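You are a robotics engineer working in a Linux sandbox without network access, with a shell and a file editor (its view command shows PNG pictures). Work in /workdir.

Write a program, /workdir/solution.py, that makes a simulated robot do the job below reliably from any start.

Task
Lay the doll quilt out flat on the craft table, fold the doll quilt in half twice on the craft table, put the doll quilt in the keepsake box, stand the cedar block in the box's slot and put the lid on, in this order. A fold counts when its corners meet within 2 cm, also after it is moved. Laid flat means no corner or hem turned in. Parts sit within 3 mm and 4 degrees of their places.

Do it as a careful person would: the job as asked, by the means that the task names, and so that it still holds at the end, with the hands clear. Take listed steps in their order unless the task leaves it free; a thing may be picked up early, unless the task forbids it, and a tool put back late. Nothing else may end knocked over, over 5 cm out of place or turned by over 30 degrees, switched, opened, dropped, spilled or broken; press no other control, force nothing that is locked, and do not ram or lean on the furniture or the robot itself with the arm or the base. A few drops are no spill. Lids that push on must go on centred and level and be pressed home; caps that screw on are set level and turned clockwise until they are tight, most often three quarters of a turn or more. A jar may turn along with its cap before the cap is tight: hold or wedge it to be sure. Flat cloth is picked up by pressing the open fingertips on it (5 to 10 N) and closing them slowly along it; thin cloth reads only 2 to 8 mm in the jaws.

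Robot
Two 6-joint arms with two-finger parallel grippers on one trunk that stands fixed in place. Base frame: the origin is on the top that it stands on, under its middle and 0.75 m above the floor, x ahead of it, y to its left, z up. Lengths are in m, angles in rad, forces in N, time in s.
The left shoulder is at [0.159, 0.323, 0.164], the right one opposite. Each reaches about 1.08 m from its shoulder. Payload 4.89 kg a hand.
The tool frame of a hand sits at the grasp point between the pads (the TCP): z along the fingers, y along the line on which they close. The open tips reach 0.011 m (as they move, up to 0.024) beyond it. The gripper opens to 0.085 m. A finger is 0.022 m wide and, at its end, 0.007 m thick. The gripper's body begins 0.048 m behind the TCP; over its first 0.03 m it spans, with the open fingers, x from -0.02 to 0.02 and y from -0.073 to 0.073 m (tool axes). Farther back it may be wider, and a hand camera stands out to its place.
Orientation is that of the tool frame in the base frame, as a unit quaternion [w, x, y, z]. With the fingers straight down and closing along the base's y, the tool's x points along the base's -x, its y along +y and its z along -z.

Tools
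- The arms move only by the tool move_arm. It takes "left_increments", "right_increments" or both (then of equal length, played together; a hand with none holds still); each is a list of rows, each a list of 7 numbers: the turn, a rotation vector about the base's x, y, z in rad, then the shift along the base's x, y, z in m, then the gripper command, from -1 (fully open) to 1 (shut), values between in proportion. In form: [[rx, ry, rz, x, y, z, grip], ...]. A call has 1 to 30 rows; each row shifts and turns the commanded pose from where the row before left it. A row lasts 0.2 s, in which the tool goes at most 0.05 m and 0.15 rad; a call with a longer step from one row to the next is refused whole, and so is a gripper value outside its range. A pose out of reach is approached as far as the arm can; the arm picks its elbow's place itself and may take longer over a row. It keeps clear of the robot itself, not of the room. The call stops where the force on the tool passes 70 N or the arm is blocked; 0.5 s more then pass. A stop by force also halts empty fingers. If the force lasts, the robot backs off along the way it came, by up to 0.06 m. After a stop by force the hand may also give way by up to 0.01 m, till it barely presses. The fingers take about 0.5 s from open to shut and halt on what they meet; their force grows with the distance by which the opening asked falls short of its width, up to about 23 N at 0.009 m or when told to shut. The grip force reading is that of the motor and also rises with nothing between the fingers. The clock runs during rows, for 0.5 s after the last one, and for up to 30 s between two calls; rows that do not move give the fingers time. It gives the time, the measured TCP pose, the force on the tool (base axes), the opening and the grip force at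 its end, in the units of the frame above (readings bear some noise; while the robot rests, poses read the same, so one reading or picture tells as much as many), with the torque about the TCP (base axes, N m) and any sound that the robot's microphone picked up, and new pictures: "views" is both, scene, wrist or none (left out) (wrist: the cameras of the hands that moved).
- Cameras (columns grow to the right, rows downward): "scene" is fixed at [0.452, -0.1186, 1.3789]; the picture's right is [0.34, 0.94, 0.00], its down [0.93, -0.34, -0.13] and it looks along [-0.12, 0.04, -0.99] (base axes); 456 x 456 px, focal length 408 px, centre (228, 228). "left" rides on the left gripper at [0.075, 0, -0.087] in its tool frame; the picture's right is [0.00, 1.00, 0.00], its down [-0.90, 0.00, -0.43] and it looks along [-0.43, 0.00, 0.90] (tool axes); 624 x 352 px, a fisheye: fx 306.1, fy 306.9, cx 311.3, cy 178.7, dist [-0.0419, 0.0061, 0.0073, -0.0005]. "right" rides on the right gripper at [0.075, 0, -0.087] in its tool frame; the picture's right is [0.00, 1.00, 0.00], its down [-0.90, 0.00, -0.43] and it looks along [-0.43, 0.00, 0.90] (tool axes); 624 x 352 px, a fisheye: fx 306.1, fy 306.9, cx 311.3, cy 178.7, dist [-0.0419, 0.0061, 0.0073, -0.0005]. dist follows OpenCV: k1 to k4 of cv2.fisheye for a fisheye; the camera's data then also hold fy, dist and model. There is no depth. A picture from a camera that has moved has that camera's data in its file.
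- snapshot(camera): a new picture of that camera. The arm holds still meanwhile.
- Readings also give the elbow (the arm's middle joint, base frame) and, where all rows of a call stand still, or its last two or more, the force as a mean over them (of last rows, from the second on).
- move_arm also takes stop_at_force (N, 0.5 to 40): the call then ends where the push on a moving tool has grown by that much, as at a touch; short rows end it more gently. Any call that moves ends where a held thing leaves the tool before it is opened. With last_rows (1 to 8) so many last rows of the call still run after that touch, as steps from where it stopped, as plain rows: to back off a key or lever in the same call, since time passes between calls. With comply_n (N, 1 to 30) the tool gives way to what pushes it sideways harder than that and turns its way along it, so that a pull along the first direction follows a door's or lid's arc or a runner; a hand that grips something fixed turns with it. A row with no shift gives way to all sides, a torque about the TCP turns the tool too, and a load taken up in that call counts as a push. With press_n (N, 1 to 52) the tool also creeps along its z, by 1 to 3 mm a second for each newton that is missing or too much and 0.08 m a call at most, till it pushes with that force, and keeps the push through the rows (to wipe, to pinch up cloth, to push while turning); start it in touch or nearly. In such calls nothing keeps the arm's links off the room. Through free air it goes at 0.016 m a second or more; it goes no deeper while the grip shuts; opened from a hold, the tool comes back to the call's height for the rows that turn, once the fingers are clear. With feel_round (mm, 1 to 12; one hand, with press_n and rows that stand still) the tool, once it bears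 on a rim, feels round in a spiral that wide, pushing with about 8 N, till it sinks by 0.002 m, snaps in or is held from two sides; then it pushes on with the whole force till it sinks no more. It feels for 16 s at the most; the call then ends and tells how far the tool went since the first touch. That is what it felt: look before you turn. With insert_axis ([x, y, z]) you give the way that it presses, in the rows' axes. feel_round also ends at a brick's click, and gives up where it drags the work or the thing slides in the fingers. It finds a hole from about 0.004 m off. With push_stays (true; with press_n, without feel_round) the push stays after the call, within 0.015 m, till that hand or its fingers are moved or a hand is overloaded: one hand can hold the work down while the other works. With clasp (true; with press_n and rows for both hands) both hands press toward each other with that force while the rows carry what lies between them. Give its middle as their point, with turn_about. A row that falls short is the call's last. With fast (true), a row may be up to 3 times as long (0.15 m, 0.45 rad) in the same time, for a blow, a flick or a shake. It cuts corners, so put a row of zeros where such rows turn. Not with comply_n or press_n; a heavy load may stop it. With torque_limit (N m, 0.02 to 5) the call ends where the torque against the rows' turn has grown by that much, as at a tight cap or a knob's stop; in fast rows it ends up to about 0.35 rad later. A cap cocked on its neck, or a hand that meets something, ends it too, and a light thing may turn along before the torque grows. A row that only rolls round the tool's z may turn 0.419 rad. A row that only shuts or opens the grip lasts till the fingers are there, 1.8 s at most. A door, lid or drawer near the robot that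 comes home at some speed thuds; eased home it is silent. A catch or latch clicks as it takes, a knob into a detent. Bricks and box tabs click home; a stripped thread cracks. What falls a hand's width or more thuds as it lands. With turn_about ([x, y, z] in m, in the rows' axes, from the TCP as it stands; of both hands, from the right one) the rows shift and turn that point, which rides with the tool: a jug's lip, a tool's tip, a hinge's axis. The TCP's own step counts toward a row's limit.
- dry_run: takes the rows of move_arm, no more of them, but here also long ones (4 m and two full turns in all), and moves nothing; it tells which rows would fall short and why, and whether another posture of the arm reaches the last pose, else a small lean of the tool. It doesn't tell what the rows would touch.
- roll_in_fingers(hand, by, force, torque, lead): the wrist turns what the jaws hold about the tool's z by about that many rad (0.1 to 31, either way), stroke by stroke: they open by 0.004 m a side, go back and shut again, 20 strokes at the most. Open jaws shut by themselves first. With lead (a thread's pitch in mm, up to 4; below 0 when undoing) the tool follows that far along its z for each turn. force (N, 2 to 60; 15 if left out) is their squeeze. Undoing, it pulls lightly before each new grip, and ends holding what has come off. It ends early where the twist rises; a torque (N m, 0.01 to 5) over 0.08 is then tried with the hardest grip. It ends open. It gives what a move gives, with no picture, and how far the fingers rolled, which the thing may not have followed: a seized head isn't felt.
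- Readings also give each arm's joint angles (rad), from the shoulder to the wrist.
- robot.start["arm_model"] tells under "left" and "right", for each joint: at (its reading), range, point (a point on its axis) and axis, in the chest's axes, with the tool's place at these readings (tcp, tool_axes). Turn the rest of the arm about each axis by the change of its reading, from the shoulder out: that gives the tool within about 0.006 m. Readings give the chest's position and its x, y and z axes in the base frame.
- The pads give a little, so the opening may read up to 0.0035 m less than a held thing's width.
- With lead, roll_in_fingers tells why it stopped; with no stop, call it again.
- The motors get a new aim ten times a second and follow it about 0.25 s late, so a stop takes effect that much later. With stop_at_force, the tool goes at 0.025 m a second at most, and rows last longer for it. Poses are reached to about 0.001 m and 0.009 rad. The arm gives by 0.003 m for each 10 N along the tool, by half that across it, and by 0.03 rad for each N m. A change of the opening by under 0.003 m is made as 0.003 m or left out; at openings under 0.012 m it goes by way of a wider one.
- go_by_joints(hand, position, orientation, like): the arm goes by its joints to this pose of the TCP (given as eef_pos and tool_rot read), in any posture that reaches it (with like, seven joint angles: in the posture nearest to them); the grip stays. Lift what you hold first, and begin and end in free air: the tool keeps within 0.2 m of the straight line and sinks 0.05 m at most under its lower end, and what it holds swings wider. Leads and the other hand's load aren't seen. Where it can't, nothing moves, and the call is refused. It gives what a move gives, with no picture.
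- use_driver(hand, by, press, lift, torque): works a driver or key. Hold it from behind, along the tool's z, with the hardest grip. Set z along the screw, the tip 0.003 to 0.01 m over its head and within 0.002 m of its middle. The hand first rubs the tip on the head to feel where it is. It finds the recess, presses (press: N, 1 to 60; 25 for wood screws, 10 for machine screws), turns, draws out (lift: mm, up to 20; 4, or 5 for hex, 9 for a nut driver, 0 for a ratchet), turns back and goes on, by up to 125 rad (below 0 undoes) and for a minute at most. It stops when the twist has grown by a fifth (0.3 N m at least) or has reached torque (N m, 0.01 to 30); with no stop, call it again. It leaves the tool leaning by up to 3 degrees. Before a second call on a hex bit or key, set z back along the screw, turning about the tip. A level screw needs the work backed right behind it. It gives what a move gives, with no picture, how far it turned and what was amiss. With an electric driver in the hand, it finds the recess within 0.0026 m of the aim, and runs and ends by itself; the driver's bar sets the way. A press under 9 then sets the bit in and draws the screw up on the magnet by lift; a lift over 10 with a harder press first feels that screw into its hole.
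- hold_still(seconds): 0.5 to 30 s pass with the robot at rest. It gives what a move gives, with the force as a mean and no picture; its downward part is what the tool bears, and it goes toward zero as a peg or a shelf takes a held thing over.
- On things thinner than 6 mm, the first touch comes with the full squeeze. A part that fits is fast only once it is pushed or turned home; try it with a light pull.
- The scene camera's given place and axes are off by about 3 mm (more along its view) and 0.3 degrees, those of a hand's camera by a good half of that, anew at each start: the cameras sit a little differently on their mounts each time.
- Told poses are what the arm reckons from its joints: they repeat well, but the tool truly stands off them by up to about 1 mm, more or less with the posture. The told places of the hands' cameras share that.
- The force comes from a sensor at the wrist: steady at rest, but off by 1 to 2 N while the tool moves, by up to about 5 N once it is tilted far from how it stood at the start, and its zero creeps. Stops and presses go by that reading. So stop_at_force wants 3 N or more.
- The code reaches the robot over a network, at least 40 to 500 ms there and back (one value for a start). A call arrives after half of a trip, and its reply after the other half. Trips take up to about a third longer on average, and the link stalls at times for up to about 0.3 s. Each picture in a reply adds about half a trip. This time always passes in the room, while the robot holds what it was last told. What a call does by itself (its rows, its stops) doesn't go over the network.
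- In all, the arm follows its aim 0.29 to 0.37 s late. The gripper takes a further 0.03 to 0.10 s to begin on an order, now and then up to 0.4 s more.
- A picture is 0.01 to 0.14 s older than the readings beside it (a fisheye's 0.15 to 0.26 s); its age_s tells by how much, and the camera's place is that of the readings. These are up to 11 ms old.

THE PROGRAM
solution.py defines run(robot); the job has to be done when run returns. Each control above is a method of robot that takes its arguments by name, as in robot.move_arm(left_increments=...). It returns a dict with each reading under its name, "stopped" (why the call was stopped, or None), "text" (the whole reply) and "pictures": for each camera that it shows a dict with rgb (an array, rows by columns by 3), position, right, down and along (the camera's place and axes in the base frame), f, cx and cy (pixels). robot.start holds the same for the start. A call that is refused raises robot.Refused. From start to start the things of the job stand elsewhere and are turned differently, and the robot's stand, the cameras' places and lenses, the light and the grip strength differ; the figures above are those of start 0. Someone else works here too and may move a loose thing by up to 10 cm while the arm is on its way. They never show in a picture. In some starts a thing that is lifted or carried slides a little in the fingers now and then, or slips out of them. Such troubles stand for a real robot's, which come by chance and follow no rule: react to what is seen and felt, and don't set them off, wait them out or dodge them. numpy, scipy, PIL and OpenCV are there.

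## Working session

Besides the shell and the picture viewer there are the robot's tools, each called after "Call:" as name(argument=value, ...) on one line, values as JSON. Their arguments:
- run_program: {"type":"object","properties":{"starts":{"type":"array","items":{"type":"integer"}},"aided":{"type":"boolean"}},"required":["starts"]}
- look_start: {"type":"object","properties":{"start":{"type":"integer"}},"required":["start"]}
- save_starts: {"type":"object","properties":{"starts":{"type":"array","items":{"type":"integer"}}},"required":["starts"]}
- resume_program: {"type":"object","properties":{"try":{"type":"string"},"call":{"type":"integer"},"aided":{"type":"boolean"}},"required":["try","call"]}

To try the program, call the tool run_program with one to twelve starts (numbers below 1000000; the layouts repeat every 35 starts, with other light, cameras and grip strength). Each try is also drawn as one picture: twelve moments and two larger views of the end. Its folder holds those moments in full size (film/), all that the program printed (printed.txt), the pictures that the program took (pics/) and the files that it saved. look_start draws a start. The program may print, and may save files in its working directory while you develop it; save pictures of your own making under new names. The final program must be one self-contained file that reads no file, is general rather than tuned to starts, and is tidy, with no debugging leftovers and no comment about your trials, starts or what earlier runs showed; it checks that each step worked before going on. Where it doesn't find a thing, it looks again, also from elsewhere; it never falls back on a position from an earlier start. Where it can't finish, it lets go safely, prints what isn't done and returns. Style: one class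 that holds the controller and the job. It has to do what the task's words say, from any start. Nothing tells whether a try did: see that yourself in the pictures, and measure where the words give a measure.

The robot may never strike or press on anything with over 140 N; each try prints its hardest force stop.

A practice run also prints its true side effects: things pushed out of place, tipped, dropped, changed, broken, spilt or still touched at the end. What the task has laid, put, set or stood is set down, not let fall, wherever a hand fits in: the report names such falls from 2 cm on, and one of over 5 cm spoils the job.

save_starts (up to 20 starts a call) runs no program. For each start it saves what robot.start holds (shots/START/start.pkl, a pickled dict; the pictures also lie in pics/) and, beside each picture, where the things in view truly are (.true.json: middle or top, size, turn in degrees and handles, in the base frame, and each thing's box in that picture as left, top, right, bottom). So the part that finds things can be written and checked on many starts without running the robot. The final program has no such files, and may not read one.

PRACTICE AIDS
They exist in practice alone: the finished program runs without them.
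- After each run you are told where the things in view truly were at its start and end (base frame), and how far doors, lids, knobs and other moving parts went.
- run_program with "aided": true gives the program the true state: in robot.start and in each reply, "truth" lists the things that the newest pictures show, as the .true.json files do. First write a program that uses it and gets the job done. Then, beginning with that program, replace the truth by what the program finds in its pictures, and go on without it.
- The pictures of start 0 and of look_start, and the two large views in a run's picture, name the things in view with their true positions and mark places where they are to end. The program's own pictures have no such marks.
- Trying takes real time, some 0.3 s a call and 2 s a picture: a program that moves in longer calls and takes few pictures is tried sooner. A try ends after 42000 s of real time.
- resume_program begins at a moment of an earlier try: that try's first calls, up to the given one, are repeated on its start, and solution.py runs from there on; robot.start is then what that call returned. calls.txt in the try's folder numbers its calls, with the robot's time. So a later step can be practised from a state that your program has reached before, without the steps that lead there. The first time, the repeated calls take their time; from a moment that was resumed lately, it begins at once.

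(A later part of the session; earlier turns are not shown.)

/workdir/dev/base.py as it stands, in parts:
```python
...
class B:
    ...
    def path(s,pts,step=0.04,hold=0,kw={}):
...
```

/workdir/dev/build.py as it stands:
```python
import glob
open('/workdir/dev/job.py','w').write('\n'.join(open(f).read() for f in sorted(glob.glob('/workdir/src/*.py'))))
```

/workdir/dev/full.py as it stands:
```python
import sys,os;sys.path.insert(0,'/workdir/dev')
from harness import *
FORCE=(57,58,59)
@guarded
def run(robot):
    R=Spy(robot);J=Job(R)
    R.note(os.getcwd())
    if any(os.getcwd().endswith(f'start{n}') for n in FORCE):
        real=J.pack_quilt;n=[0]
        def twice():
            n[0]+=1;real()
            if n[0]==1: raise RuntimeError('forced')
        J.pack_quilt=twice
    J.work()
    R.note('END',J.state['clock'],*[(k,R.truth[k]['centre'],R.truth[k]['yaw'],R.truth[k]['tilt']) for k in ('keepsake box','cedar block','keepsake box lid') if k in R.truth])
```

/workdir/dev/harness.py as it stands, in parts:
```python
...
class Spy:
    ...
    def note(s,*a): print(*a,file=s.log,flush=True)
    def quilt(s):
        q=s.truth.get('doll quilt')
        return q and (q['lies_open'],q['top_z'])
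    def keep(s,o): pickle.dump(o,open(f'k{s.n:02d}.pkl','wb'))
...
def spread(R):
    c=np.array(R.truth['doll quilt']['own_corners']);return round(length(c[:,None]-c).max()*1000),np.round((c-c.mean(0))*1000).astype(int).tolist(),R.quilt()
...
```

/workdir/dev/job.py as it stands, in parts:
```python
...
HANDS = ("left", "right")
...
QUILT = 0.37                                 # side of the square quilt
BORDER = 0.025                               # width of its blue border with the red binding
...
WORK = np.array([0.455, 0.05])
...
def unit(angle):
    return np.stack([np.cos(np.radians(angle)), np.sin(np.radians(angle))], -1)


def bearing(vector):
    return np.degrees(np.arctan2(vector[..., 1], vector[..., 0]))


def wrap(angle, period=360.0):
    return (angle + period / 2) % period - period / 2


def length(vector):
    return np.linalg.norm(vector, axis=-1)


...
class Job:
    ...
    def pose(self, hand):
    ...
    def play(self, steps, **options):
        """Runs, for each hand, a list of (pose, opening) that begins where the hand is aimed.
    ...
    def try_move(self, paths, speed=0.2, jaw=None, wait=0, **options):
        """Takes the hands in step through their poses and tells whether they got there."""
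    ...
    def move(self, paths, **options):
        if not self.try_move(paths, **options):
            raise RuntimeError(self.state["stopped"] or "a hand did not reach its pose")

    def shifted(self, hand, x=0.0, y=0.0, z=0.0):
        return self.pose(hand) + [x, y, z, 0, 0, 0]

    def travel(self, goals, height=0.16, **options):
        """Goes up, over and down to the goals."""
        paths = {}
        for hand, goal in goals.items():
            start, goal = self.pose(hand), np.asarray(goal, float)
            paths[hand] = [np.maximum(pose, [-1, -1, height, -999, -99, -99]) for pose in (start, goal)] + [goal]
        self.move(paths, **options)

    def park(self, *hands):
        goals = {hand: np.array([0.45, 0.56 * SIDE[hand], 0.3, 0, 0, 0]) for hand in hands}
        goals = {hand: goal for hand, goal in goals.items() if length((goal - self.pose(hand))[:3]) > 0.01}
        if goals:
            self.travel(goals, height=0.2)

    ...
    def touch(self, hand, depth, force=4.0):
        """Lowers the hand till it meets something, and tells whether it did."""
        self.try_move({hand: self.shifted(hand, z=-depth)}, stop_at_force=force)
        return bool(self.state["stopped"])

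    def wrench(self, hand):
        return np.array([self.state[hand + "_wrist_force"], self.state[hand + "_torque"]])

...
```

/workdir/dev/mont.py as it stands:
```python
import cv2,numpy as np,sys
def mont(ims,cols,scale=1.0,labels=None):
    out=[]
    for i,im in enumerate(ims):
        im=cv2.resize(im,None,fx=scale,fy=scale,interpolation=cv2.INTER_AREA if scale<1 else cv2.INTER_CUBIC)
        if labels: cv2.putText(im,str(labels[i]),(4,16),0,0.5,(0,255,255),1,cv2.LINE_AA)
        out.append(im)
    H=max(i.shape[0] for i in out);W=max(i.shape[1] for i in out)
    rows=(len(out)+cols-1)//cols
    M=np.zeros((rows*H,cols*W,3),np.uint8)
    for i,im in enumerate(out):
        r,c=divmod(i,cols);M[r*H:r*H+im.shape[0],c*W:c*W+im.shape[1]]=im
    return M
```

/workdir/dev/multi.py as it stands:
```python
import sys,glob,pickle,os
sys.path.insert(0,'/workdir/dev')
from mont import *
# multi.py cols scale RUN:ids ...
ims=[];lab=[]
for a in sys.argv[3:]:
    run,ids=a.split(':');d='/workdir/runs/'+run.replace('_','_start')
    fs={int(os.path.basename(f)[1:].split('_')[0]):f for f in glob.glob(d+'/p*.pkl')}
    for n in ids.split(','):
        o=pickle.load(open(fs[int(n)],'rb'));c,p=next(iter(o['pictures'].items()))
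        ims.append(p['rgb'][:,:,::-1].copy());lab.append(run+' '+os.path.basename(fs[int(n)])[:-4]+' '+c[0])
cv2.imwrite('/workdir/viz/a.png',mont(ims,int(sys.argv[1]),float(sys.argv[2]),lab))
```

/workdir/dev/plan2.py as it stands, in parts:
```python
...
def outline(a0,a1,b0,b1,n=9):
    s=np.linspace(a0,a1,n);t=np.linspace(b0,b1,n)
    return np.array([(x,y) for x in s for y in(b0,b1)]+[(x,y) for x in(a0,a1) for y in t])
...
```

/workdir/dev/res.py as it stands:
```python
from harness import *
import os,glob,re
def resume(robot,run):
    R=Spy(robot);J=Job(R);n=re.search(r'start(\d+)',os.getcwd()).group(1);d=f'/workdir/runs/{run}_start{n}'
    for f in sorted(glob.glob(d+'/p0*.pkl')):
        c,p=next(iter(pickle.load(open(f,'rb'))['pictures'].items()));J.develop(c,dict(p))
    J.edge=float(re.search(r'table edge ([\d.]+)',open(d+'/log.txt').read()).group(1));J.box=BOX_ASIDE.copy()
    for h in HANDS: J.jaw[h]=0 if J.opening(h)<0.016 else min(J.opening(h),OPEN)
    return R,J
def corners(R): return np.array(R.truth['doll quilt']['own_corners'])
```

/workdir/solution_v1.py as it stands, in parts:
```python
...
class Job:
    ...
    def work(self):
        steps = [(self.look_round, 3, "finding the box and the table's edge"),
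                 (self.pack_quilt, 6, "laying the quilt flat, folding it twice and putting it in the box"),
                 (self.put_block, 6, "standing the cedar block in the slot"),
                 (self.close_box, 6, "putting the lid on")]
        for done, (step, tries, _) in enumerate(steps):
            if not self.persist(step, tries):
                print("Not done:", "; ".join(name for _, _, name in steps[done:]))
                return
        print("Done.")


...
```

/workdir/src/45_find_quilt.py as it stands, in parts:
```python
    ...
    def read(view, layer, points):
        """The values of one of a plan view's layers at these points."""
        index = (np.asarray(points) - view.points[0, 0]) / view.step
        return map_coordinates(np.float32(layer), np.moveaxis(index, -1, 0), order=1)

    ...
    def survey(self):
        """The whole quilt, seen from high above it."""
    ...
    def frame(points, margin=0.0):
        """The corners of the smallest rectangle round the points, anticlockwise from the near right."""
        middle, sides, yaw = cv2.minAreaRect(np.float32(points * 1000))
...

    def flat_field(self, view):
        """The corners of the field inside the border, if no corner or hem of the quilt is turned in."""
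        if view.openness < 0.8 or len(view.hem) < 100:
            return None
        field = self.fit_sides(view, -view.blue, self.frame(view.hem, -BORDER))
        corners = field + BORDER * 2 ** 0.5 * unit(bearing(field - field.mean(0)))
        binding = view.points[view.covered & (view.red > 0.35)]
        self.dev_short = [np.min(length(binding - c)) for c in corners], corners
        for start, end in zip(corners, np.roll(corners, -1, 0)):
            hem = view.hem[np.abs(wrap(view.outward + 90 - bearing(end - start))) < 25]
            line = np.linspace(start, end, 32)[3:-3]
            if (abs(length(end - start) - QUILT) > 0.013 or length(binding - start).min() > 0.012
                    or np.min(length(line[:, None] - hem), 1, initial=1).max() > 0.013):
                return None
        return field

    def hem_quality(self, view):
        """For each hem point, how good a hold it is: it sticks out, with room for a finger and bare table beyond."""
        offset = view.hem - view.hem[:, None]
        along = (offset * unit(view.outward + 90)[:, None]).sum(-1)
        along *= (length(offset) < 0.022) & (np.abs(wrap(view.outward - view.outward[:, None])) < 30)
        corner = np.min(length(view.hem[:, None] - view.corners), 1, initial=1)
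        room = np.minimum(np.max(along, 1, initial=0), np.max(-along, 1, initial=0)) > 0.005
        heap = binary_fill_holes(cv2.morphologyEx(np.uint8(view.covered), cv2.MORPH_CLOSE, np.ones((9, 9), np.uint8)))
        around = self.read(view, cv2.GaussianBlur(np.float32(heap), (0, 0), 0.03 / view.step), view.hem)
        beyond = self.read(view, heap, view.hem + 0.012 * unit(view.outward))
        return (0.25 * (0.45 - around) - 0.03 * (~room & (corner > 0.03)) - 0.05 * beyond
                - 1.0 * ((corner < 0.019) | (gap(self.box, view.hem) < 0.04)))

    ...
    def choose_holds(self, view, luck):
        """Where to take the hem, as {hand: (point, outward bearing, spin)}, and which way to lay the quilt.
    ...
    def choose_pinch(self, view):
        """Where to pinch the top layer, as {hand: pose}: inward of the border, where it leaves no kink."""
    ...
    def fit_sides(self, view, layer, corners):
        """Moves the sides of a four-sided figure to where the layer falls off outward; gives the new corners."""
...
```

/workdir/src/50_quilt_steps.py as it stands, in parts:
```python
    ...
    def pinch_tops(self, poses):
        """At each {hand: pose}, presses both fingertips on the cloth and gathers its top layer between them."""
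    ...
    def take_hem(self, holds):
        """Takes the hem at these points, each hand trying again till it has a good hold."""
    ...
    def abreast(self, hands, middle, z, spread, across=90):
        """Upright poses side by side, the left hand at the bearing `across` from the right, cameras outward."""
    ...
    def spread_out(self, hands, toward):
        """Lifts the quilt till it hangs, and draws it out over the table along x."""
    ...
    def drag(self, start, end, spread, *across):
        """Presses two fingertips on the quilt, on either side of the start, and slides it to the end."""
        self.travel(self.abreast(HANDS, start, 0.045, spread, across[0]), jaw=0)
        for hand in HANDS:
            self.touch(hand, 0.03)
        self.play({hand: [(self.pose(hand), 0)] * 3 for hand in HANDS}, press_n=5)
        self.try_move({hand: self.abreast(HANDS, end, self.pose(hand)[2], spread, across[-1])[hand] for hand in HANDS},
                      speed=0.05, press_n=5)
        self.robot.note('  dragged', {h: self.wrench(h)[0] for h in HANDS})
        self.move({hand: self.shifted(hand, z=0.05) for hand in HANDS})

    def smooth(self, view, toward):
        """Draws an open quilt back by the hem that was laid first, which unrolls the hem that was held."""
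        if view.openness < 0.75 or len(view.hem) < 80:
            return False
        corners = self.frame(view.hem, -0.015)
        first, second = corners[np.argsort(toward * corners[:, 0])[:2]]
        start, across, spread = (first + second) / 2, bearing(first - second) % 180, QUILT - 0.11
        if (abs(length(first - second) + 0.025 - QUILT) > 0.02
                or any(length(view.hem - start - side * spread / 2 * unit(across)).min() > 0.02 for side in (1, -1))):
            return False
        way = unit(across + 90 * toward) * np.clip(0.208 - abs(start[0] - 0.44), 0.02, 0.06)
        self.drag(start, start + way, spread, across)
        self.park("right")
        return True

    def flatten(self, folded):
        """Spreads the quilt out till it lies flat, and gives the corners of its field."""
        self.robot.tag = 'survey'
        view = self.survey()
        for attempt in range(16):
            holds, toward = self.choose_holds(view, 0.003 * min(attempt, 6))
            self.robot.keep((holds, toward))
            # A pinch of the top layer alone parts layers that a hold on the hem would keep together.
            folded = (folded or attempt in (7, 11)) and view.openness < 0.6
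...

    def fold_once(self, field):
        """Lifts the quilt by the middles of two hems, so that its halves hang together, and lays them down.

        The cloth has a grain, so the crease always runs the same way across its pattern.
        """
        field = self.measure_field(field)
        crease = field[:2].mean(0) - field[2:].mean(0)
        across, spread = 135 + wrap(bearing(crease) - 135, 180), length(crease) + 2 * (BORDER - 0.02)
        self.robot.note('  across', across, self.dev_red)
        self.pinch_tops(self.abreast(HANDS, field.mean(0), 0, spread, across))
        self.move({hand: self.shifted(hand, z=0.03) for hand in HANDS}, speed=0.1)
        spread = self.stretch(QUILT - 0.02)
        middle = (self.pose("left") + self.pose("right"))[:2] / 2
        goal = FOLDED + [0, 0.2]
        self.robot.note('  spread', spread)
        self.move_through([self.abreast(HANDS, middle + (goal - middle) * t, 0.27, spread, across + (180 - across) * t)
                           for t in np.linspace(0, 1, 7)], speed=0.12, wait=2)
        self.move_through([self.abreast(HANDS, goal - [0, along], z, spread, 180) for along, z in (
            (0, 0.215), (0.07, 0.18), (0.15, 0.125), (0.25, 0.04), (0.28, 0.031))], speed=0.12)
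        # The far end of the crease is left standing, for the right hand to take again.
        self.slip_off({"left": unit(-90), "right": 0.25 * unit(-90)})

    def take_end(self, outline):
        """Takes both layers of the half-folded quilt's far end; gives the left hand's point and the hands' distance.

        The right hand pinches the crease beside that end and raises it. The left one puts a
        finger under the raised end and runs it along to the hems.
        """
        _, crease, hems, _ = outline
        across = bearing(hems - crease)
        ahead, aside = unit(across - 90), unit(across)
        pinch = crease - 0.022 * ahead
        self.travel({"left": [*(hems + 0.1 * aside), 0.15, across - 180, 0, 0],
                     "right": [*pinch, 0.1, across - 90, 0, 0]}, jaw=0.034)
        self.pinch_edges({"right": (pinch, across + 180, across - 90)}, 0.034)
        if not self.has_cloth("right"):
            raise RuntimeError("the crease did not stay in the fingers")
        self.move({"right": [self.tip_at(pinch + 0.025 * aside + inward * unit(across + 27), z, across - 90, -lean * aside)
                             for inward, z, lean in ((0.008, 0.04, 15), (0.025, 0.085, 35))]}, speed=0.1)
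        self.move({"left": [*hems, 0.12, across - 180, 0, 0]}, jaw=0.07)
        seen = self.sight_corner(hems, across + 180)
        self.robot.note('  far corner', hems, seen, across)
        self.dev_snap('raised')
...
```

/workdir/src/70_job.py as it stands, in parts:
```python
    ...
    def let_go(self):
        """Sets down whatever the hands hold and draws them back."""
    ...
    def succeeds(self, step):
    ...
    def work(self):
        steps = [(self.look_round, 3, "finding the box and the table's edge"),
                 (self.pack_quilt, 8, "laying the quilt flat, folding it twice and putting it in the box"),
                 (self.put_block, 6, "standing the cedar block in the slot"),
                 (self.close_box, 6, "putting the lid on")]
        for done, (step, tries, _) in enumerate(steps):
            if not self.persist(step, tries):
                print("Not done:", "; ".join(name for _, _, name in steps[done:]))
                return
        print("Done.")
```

View /workdir/viz/a.png

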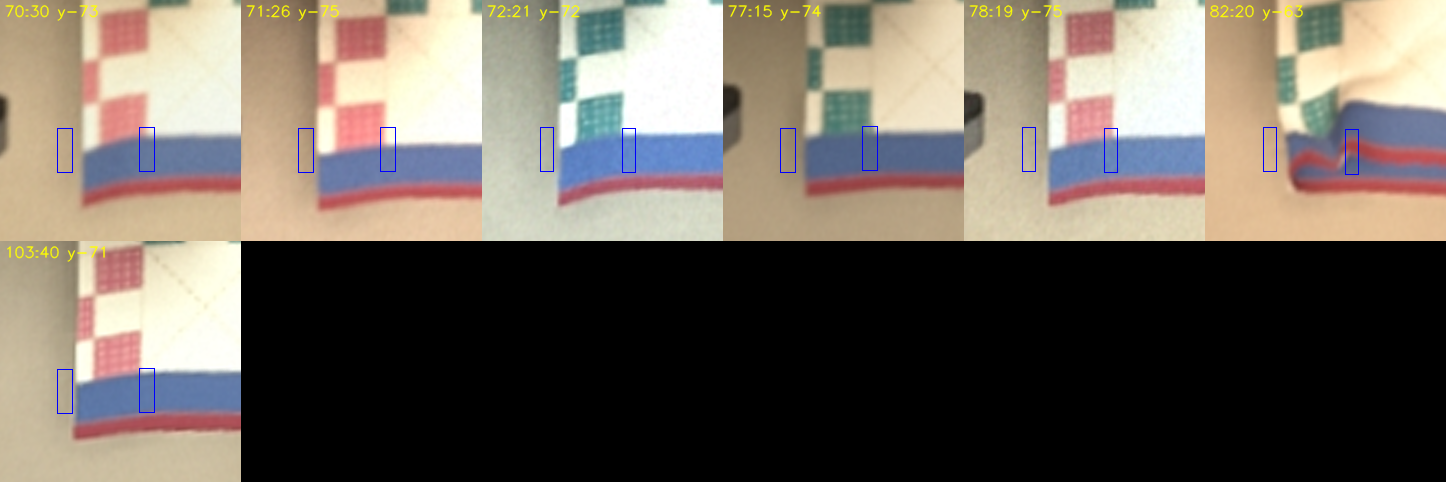

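```bash
cd /workdir; python - <<'E'
p='/workdir/src/50_quilt_steps.py';s=open(p).read()
a=s.index("        for hand in HANDS:\n            self.touch(hand, 0.03)");b=s.index("    def smooth(")
s=s[:a]+'''        for _ in range(4):
            for hand in HANDS:
                self.touch(hand, 0.03)
            self.play({hand: [(self.pose(hand), 0)] * 3 for hand in HANDS}, press_n=5)
            goals = {hand: self.abreast(HANDS, end, self.pose(hand)[2], spread, across[-1])[hand] for hand in HANDS}
            arrived = self.try_move(goals, speed=0.05, press_n=5)
            self.robot.note('  dragged', arrived, {h: self.wrench(h)[0] for h in HANDS})
            self.move({hand: self.shifted(hand, z=0.05 if arrived else 0.01) for hand in HANDS})
            if arrived:
                return
        raise RuntimeError("the quilt could not be slid along the table")

'''+s[b:]
a=s.index("    def flatten(");b=s.index("    def fold_once(")
s=s[:a]+'''    def stroke_tip(self, corner, outward):
        """Strokes down the tip of a corner that stands up."""
        hand, other = HANDS if corner[1] > WORK[1] else HANDS[::-1]
        self.park(other)
        self.travel(self.abreast([hand], corner - 0.05 * outward, 0.03, 0), jaw=0)
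        self.try_move(self.abreast([hand], corner - 0.008 * outward, 0.03, 0), speed=0.04)
        self.touch(hand, 0.01)
        self.park(hand)

    def finish_flat(self):
        """The corners of the quilt's field, if no hem or corner is turned in once raised tips are stroked down."""
        field, blunt = self.flat_field(self.survey())
        self.robot.note('smoothed', self.robot.n, self.state['clock'], self.robot.quilt(), np.round(blunt * 1000))
        if 0.009 < blunt.max() < 0.023:
            for corner in field[blunt > 0.009]:
                outward = unit(bearing(corner - field.mean(0)))
                self.stroke_tip(corner + BORDER * 2 ** 0.5 * outward, outward)
            field, blunt = self.flat_field(self.survey())
            self.robot.note('stroked', self.robot.n, self.state['clock'], self.robot.quilt(), np.round(blunt * 1000))
        return field if blunt.max() < 0.0125 else None

    def flatten(self, tangled):
        """Spreads the quilt out till it lies flat, and gives the corners of its field."""
        for attempt in range(12):
            self.robot.tag = 'survey'
            view = self.survey()
            holds, toward = self.choose_holds(view, 0.003 * min(attempt, 6))
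            self.robot.keep((holds, toward))
            # A pinch of the top layer alone parts layers that a hold on the hem would keep together.
            tangled = (tangled or attempt == 7) and view.openness < 0.6
            pinch = self.choose_pinch(view) if tangled or not holds else None
            hands = list(pinch or holds)
            try:
                self.park(*(hand for hand in HANDS if hand not in hands))
                if pinch:
                    self.pinch_tops(pinch)
                else:
                    self.take_hem(holds)
                self.spread_out(hands, toward)
                self.park("right")
                self.robot.tag = 'survey'
                field = self.finish_flat() if self.smooth(toward) else None
                if field is not None:
                    return field
                tangled = False
            except RuntimeError as error:
                print("Spreading the quilt again:", error)
                self.let_go()
                tangled = True
        raise RuntimeError("the quilt could not be laid flat")

'''+s[b:]
s=s.replace('''    def smooth(self, view, toward):
        """Draws an open quilt back by the hem that was laid first, which unrolls the hem that was held."""
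''','''    def smooth(self, toward):
        """Draws an open quilt back by the hem that was laid first, which unrolls the hem that was held."""
        view = self.survey()
        self.robot.note('laid', self.robot.n, self.state['clock'], self.robot.quilt(), 'corners', len(view.corners), 'open %.2f' % view.openness, 'toward', toward)
''')
open(p,'w').write(s)
p='/workdir/src/45_find_quilt.py';s=open(p).read()
a=s.index("    def flat_field(");b=s.index("    def hem_quality(")
s=s[:a]+'''    def flat_field(self, view):
        """The corners of the field inside the border, and how far the quilt's own corners fall short.

        Where a hem is turned in, they fall short by the whole quilt.
        """
        crumpled = None, np.full(4, QUILT)
        if view.openness < 0.8 or len(view.hem) < 100:
            return crumpled
        field = self.fit_sides(view, -view.blue, self.frame(view.hem, -BORDER))
        corners = field + BORDER * 2 ** 0.5 * unit(bearing(field - field.mean(0)))
        binding = view.points[view.covered & (view.red > 0.35)]
        self.dev_short = [np.min(length(binding - c)) for c in corners], corners
        for start, end in zip(corners, np.roll(corners, -1, 0)):
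            hem = view.hem[np.abs(wrap(view.outward + 90 - bearing(end - start))) < 25]
            line = np.linspace(start, end, 32)[3:-3]
            if abs(length(end - start) - QUILT) > 0.013 or np.min(length(line[:, None] - hem), 1, initial=1).max() > 0.013:
                return crumpled
        return field, length(corners[:, None] - binding).min(1)

'''+s[b:]
open(p,'w').write(s)
p='/workdir/src/70_job.py';s=open(p).read()
s=s.replace("(self.pack_quilt, 8,","(self.pack_quilt, 6,");open(p,'w').write(s)
E
python dev/build.py; cat > solution.py <<'E'
import sys;sys.path.insert(0,'/workdir/dev')
from res import *
@guarded
def run(robot):
    R,J=resume(robot,'106');f=J.finish_flat();print(corners(R),f is not None)
    J.make_room=lambda:None;J.flatten=lambda t:f
    if f is not None: print(J.succeeds(J.pack_quilt),spread(R))
E
```

```text
(no output)
```

Call:
resume_program(try="runs/106_start74", call=169, aided=true)

```text
start 74: the program ran to its end; ended at 580 s after 85 calls; force stops 0; side effects: none; picture: runs/108_start74/film.png
truly, at the start (base frame, m): doll quilt middle [0.426, 0.172, 0.023], its own corners [[0.439, 0.142, 0.001], [0.525, 0.25, 0.028], [0.43, 0.241, 0.001], [0.341, 0.104, 0.001]], 24% lying open; craft table top [0.29, 0.1, 0.0], turned 90.0 degrees; keepsake box top [0.484, -0.209, 0.006], turned 27.0 degrees; keepsake box middle [0.476, -0.192, 0.032], turned 27.0 degrees; cedar block middle [0.638, 0.455, 0.022], turned 170.0 degrees; keepsake box lid middle [0.363, 0.484, 0.022], turned 108.0 degrees; cedar block board middle [0.61, 0.368, 0.004], turned 83.0 degrees
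truly, at the end (base frame, m): doll quilt middle [0.342, 0.023, 0.004], its own corners [[0.246, 0.103, 0.005], [0.25, 0.098, 0.001], [0.258, 0.115, 0.008], [0.248, 0.106, 0.005]], 27% lying open; craft table top [0.29, 0.1, 0.0], turned 90.0 degrees; keepsake box top [0.52, -0.337, 0.006], turned 1.0 degrees; keepsake box middle [0.52, -0.318, 0.032], turned 1.0 degrees; cedar block middle [0.638, 0.455, 0.022], turned 170.0 degrees; keepsake box lid middle [0.363, 0.484, 0.022], turned 108.0 degrees
[[ 0.599  0.236  0.011]
 [ 0.233  0.222  0.002]
 [ 0.24  -0.148  0.001]
 [ 0.608 -0.132  0.019]] True
Failed: the quilt's corners do not meet
False (20, [[-5, -3, 0], [-1, -7, -4], [8, 10, 3], [-3, 1, 0]], (0.27, 0.019))
```

```bash
cd /workdir; cut -c1-250 runs/108_start74/log.txt; ls runs/108_start74/*.pkl | sed 's#.*/##' | tr '\n' ' '; python dev/multi.py 3 1.0 108_74:2,5,7,9,13,18 && echo ok
```

```text
smoothed 1 398.6 (1.0, 0.021) [ 3. 16.  2.  4.]
stroked 2 419.9 (1.0, 0.019) [4. 8. 3. 5.]
  across 91.69256882389996 [0.   0.   0.73 0.  ]
  top pinched {'left': 0.0024, 'right': 0.0024}
  spread 0.34031639690147164
FOLD half 6 491.6 true 15 excess [15.  2.] bare 8 whole 0.94 tip 6 corners [[253, 106, 1], [624, 109, 6], [251, 111, 10], [617, 108, 19]]
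  edge {'right': [-2.1, 2.8, 9.4, 10.6]}
  pinched {'right': 0.0024}
  far corner [0.625 0.113] [0.629 0.1  ] 91.80117862739355
    raised 8 tips [624, 113, 104] [596, -27, 84] w 0.0703 0.0024 f [-0.4  0.4  0.8] [1.1 1.4 0.9] corners [255, 107, 10] [257, 103, 1] [629, 103, 5] [623, 100, 15]
    shut 10 tips [591, 94, 17] [595, -27, 84] w 0.0029 0.0024 f [-2.7 -4.4  1.8] [ 1.4  4.1 -0.3] corners [256, 107, 10] [258, 102, 1] [611, 129, 22] [601, 121, 41]
    apex 11 tips [360, 93, 66] [358, -36, 68] w 0.0029 0.0024 f [ 0.  -0.1  0.4] [0.6 2.3 1.8] corners [255, 105, 10] [258, 101, 1] [363, 129, 86] [346, 118, 87]
  corner [0.254 0.104]
    down 14 tips [286, 83, 16] [284, -46, 18] w 0.0036 0.0024 f [ 0.9 -0.1  1.5] [1.4 3.3 1.8] corners [247, 102, 11] [250, 98, 2] [282, 119, 36] [273, 111, 40]
    off 16 tips [255, 84, 135] [283, -78, 137] w 0.0404 0.0404 f [0.1 1.6 0.8] [0.5 1.2 1.3] corners [246, 103, 5] [250, 98, 1] [258, 115, 8] [248, 106, 5]
FOLD quarter 19 579.8 true 20 excess [ 1. 14.] bare 12 whole 0.93 tip 22 corners [[0, 0, 1], [-4, 5, 5], [-2, 8, 5], [8, 17, 8]]
FAILED 19 579.8 the quilt's corners do not meet
p01_.pkl p02_.pkl p03_field.pkl p04_field.pkl p05_half.pkl p06_half.pkl p07_half.pkl p08_raised.pkl p09_shut.pkl p10_shut.pkl p11_apex.pkl p12_half.pkl p13_down.pkl p14_down.pkl p15_off.pkl p16_off.pkl p17_box.pkl p18_quarter.pkl p19_quarter.pkl ok
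```

View /workdir/viz/a.png

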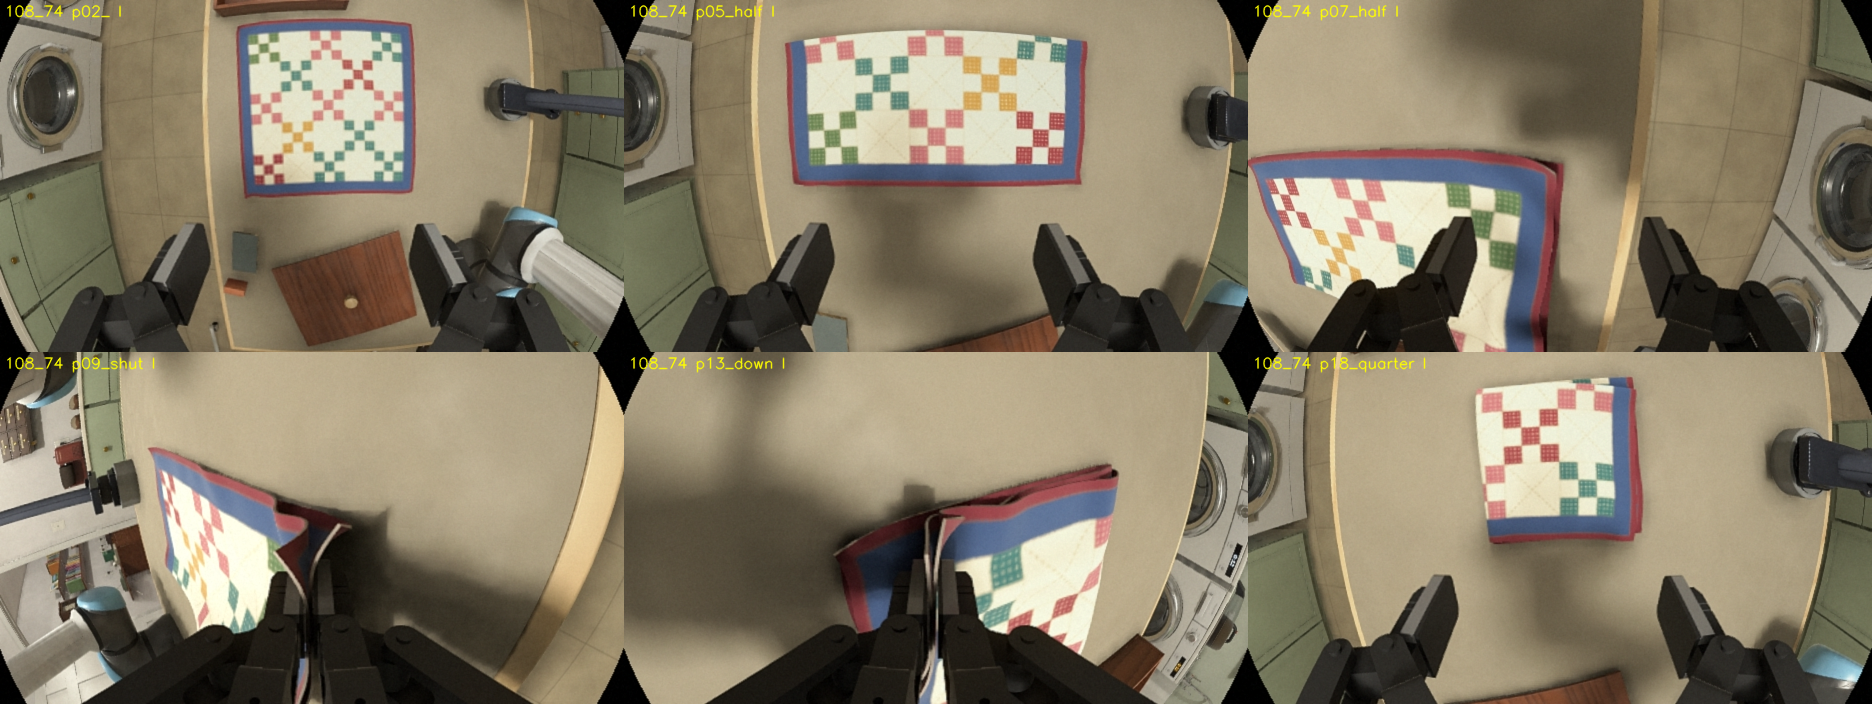

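```bash
cd /workdir; cat > dev/t_offy.py <<'E'
import sys,glob,re,ast
import numpy as np
def parse(l):
    tips=np.array(ast.literal_eval('['+re.search(r'tips (.*?) w ',l).group(1).replace('] [','],[')+']'))
    c=np.array(ast.literal_eval('['+l.split('corners ')[1].replace('] [','],[')+']'))
    f=[np.array(x.split(),float) for x in re.findall(r'\[([^\]]*)\]',re.search(r' f (.*?) corners',l).group(1))]
    return tips,c,f
rows=[]
for run in sys.argv[1:]:
  for d in sorted(glob.glob(f'/workdir/runs/{run}_start*')):
    S={};k=0
    for l in open(d+'/log.txt'):
        if l.startswith('FOLD half'): S={};k+=1
        elif l.startswith('  far corner'): S['seen']=[np.array(x.split(),float)*1000 for x in re.findall(r'\[([^\]]*)\]',l)]
        elif l.startswith('  corner'): S['near']=np.array(re.findall(r'\[([^\]]*)\]',l)[0].split(),float)*1000
        elif re.match(r'    (raised|shut|apex|down|off)',l): S.setdefault(l.split()[0],parse(l))
        elif l.startswith('FOLD quarter') and 'off' in S and k<=2:
            c=S['raised'][1];far=np.argsort(c[:,0])[2:];near=np.argsort(c[:,0])[:2];o=S['off'][1]
            top,inner=far[np.argsort(-o[far,2])];bot,sec=near[np.argsort(o[near,2])]
            t,c,f=S['shut'];dist=np.linalg.norm(t[0]-t[1]);ta,ca,_=S['apex']
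            e=re.search(r'excess (\[.*?\])',l).group(1)
            rows.append((dist,f"{d[14:]:12s}#{k} dist {dist:.0f} fy {f[1][1]:4.1f} pulled {S['seen'][1][1]-S['seen'][0][1]:4.0f} seenerr {S['seen'][1][1]-S['raised'][1][top,1]:3.0f} | off apex {ca[top,1]-ta[0,1]:3d} {ca[inner,1]-ta[0,1]:3d} | nearerr {S['near'][1]-ca[bot,1]:3.0f} botmoved {o[bot,1]-ca[bot,1]:3d} | y {o[sec,1]-o[bot,1]:3d} {o[inner,1]-o[bot,1]:3d} {o[top,1]-o[bot,1]:3d} x {o[sec,0]-o[bot,0]:3d} {o[inner,0]-o[bot,0]:3d} {o[top,0]-o[bot,0]:3d} {e}"))
for r in sorted(rows): print(r[1])
E
python dev/t_offy.py 098 099 106 108
```

```text
108_start74 #1 dist 138 fy  4.1 pulled  -13 seenerr  -3 | off apex  36  25 | nearerr   3 botmoved  -3 | y   5   8  17 x  -4  -2   8 [ 1. 14.]
099_start65 #2 dist 141 fy  1.4 pulled  -11 seenerr  -3 | off apex  20  24 | nearerr   2 botmoved   1 | y   0   6   1 x  -5   2  -4 [3. 5.]
099_start65 #1 dist 142 fy  1.3 pulled   -7 seenerr  -1 | off apex  30  27 | nearerr   6 botmoved  -3 | y   6  11  14 x  -5   1   6 [ 4. 11.]
098_start47 #1 dist 143 fy  0.3 pulled   -6 seenerr  50 | off apex -22  22 | nearerr   1 botmoved  -1 | y   3  -4 -49 x   7   6 117 [-0.  4.]
099_start61 #1 dist 143 fy  0.9 pulled   -5 seenerr  -2 | off apex  29  20 | nearerr   4 botmoved  -1 | y   3   2  16 x   5 -10   4 [ 6. 12.]
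106_start71 #1 dist 144 fy -1.1 pulled  -11 seenerr  -3 | off apex  27  21 | nearerr   3 botmoved  -1 | y   6   3   8 x  -1   0   4 [2. 5.]
098_start46 #1 dist 144 fy  1.5 pulled   -5 seenerr   0 | off apex  27  16 | nearerr   3 botmoved   0 | y   4  -3   7 x  -6  -7  -5 [5. 4.]
099_start95 #2 dist 145 fy -1.5 pulled   -6 seenerr   1 | off apex  24  21 | nearerr  -4 botmoved  -1 | y   3  -7   0 x  -5   1   2 [5. 4.]
099_start58 #1 dist 145 fy  0.3 pulled   -7 seenerr   0 | off apex  15  22 | nearerr   8 botmoved  -1 | y   8  13   3 x  -6   3  -1 [4. 7.]
099_start69 #2 dist 145 fy -1.2 pulled   -6 seenerr   0 | off apex  27   6 | nearerr   0 botmoved   0 | y   1  -9   5 x  -1   0   4 [5. 5.]
106_start103#1 dist 145 fy  1.3 pulled   -8 seenerr   2 | off apex  25  19 | nearerr   4 botmoved  -4 | y   5   2   9 x  -5  -1   8 [ 4. 10.]
099_start67 #1 dist 145 fy -1.0 pulled  -10 seenerr  -3 | off apex  20  25 | nearerr   5 botmoved   0 | y   6  10   3 x  -8   1  -6 [4. 6.]
098_start55 #1 dist 145 fy  1.8 pulled   -7 seenerr  -1 | off apex  22  18 | nearerr   5 botmoved   0 | y   7   2   6 x  -7 -11  -5 [6. 1.]
106_start72 #1 dist 145 fy -0.9 pulled   -5 seenerr   4 | off apex  26  25 | nearerr   3 botmoved  -3 | y   3   4  10 x  -3  -9   4 [7. 8.]
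099_start57 #1 dist 145 fy  0.5 pulled   -6 seenerr  -4 | off apex  15  19 | nearerr   0 botmoved  -2 | y   4   4  -3 x   3   8   2 [2. 3.]
106_start78 #1 dist 145 fy  0.7 pulled   -4 seenerr   1 | off apex  22  16 | nearerr   5 botmoved   0 | y   4   1   8 x  -2   1   2 [2. 2.]
099_start68 #1 dist 146 fy  1.1 pulled   -7 seenerr   2 | off apex  19  19 | nearerr   4 botmoved  -3 | y   8  -5   3 x   6   2  19 [ 7. 11.]
106_start70 #1 dist 146 fy  1.4 pulled   -4 seenerr   1 | off apex  24  17 | nearerr   4 botmoved   0 | y   4   0   9 x  -4   0   3 [3. 7.]
099_start57 #2 dist 146 fy  0.8 pulled   -5 seenerr   2 | off apex  21  18 | nearerr  -7 botmoved  -1 | y   3 -11  -4 x   1  -7   1 [7. 6.]
098_start50 #1 dist 147 fy -0.4 pulled   -7 seenerr   0 | off apex  20  13 | nearerr   7 botmoved   0 | y   7   0   9 x  -9  -6  -3 [5. 5.]
099_start62 #1 dist 147 fy  0.6 pulled   -3 seenerr   1 | off apex  16  19 | nearerr   6 botmoved   0 | y   2   5   2 x   3   9   5 [0. 5.]
098_start54 #1 dist 147 fy  2.8 pulled   -6 seenerr   3 | off apex  16  20 | nearerr   6 botmoved  -2 | y   5   7   0 x  -3   7  -6 [7. 6.]
098_start53 #1 dist 148 fy  1.5 pulled   -3 seenerr   4 | off apex  21  17 | nearerr   3 botmoved   1 | y -36  -5   1 x  34  -1   7 [1. 2.]
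099_start95 #1 dist 148 fy -0.8 pulled   -1 seenerr   4 | off apex  19  17 | nearerr   5 botmoved   0 | y   5   0   5 x   4   6  10 [0. 5.]
099_start91 #1 dist 149 fy  1.1 pulled   -3 seenerr   1 | off apex  18  -1 | nearerr   2 botmoved   2 | y   2 -25  -1 x   5  -6  16 [ 9. -1.]
099_start64 #1 dist 149 fy -1.5 pulled    0 seenerr   2 | off apex   7  10 | nearerr   5 botmoved   0 | y   5   3  -4 x  -7   0  -6 [3. 5.]
098_start49 #1 dist 149 fy  0.0 pulled    1 seenerr   4 | off apex  17  13 | nearerr  10 botmoved   0 | y   8   3   7 x  -4  -4  -2 [ 5. -0.]
099_start59 #2 dist 149 fy -1.4 pulled   -2 seenerr   2 | off apex  21  18 | nearerr   1 botmoved   1 | y   3  -7  -1 x  -6   5   6 [4. 6.]
099_start59 #1 dist 149 fy -1.2 pulled   -2 seenerr   6 | off apex  18  18 | nearerr  -4 botmoved   0 | y  -1 -14  -6 x   4  -2   3 [5. 7.]
098_start52 #1 dist 149 fy -0.1 pulled    1 seenerr   0 | off apex  19  21 | nearerr   3 botmoved  -2 | y   4   8  -4 x  -2   0 -11 [5. 1.]
098_start48 #1 dist 150 fy -0.5 pulled   -1 seenerr   8 | off apex  19  19 | nearerr   1 botmoved   0 | y   1  -4  -1 x   1   3   4 [2. 3.]
099_start68 #2 dist 151 fy -0.1 pulled   -4 seenerr   7 | off apex  13  11 | nearerr   5 botmoved  -1 | y -13  -8   1 x  -9  -6  11 [9. 2.]
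099_start62 #2 dist 152 fy -0.3 pulled    0 seenerr   2 | off apex  11  11 | nearerr   5 botmoved  -2 | y   3   1  -5 x   7  12   1 [ 3. -0.]
099_start91 #2 dist 153 fy  1.2 pulled    1 seenerr   4 | off apex  14  14 | nearerr  10 botmoved  -3 | y   4   4  -6 x   2  14  -1 [8. 2.]
106_start77 #1 dist 154 fy  0.1 pulled    2 seenerr   1 | off apex  13  11 | nearerr   9 botmoved   0 | y   7  -2   2 x  -3  -4   0 [6. 4.]
```

```bash
cd /workdir; python - <<'E'
p='/workdir/src/50_quilt_steps.py';s=open(p).read()
s=s.replace('''        ahead, aside = unit(across - 90), unit(across)

        def station(t, corner):
            point = start + (corner - 0.02 * aside''','''        ahead, aside = unit(across - 90), unit(across)
        inset = 0.011 + (outline[2] - start) @ unit(bearing(outline[2] - outline[1]))

        def station(t, corner):
            point = start + (corner - inset * aside''')
open(p,'w').write(s)
p='/workdir/dev/full.py';s=open(p).read()
s=s.replace("FORCE=(57,58,59)","FORCE=()").replace("Spy(robot)","Spy(robot,2300)");open(p,'w').write(s)
E
grep -n inset src/50*.py; python dev/build.py; cp dev/full.py solution.py
```

```text
281:        inset = 0.011 + (outline[2] - start) @ unit(bearing(outline[2] - outline[1]))
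284:            point = start + (corner - inset * aside + 0.032 * ahead - start) * t
```

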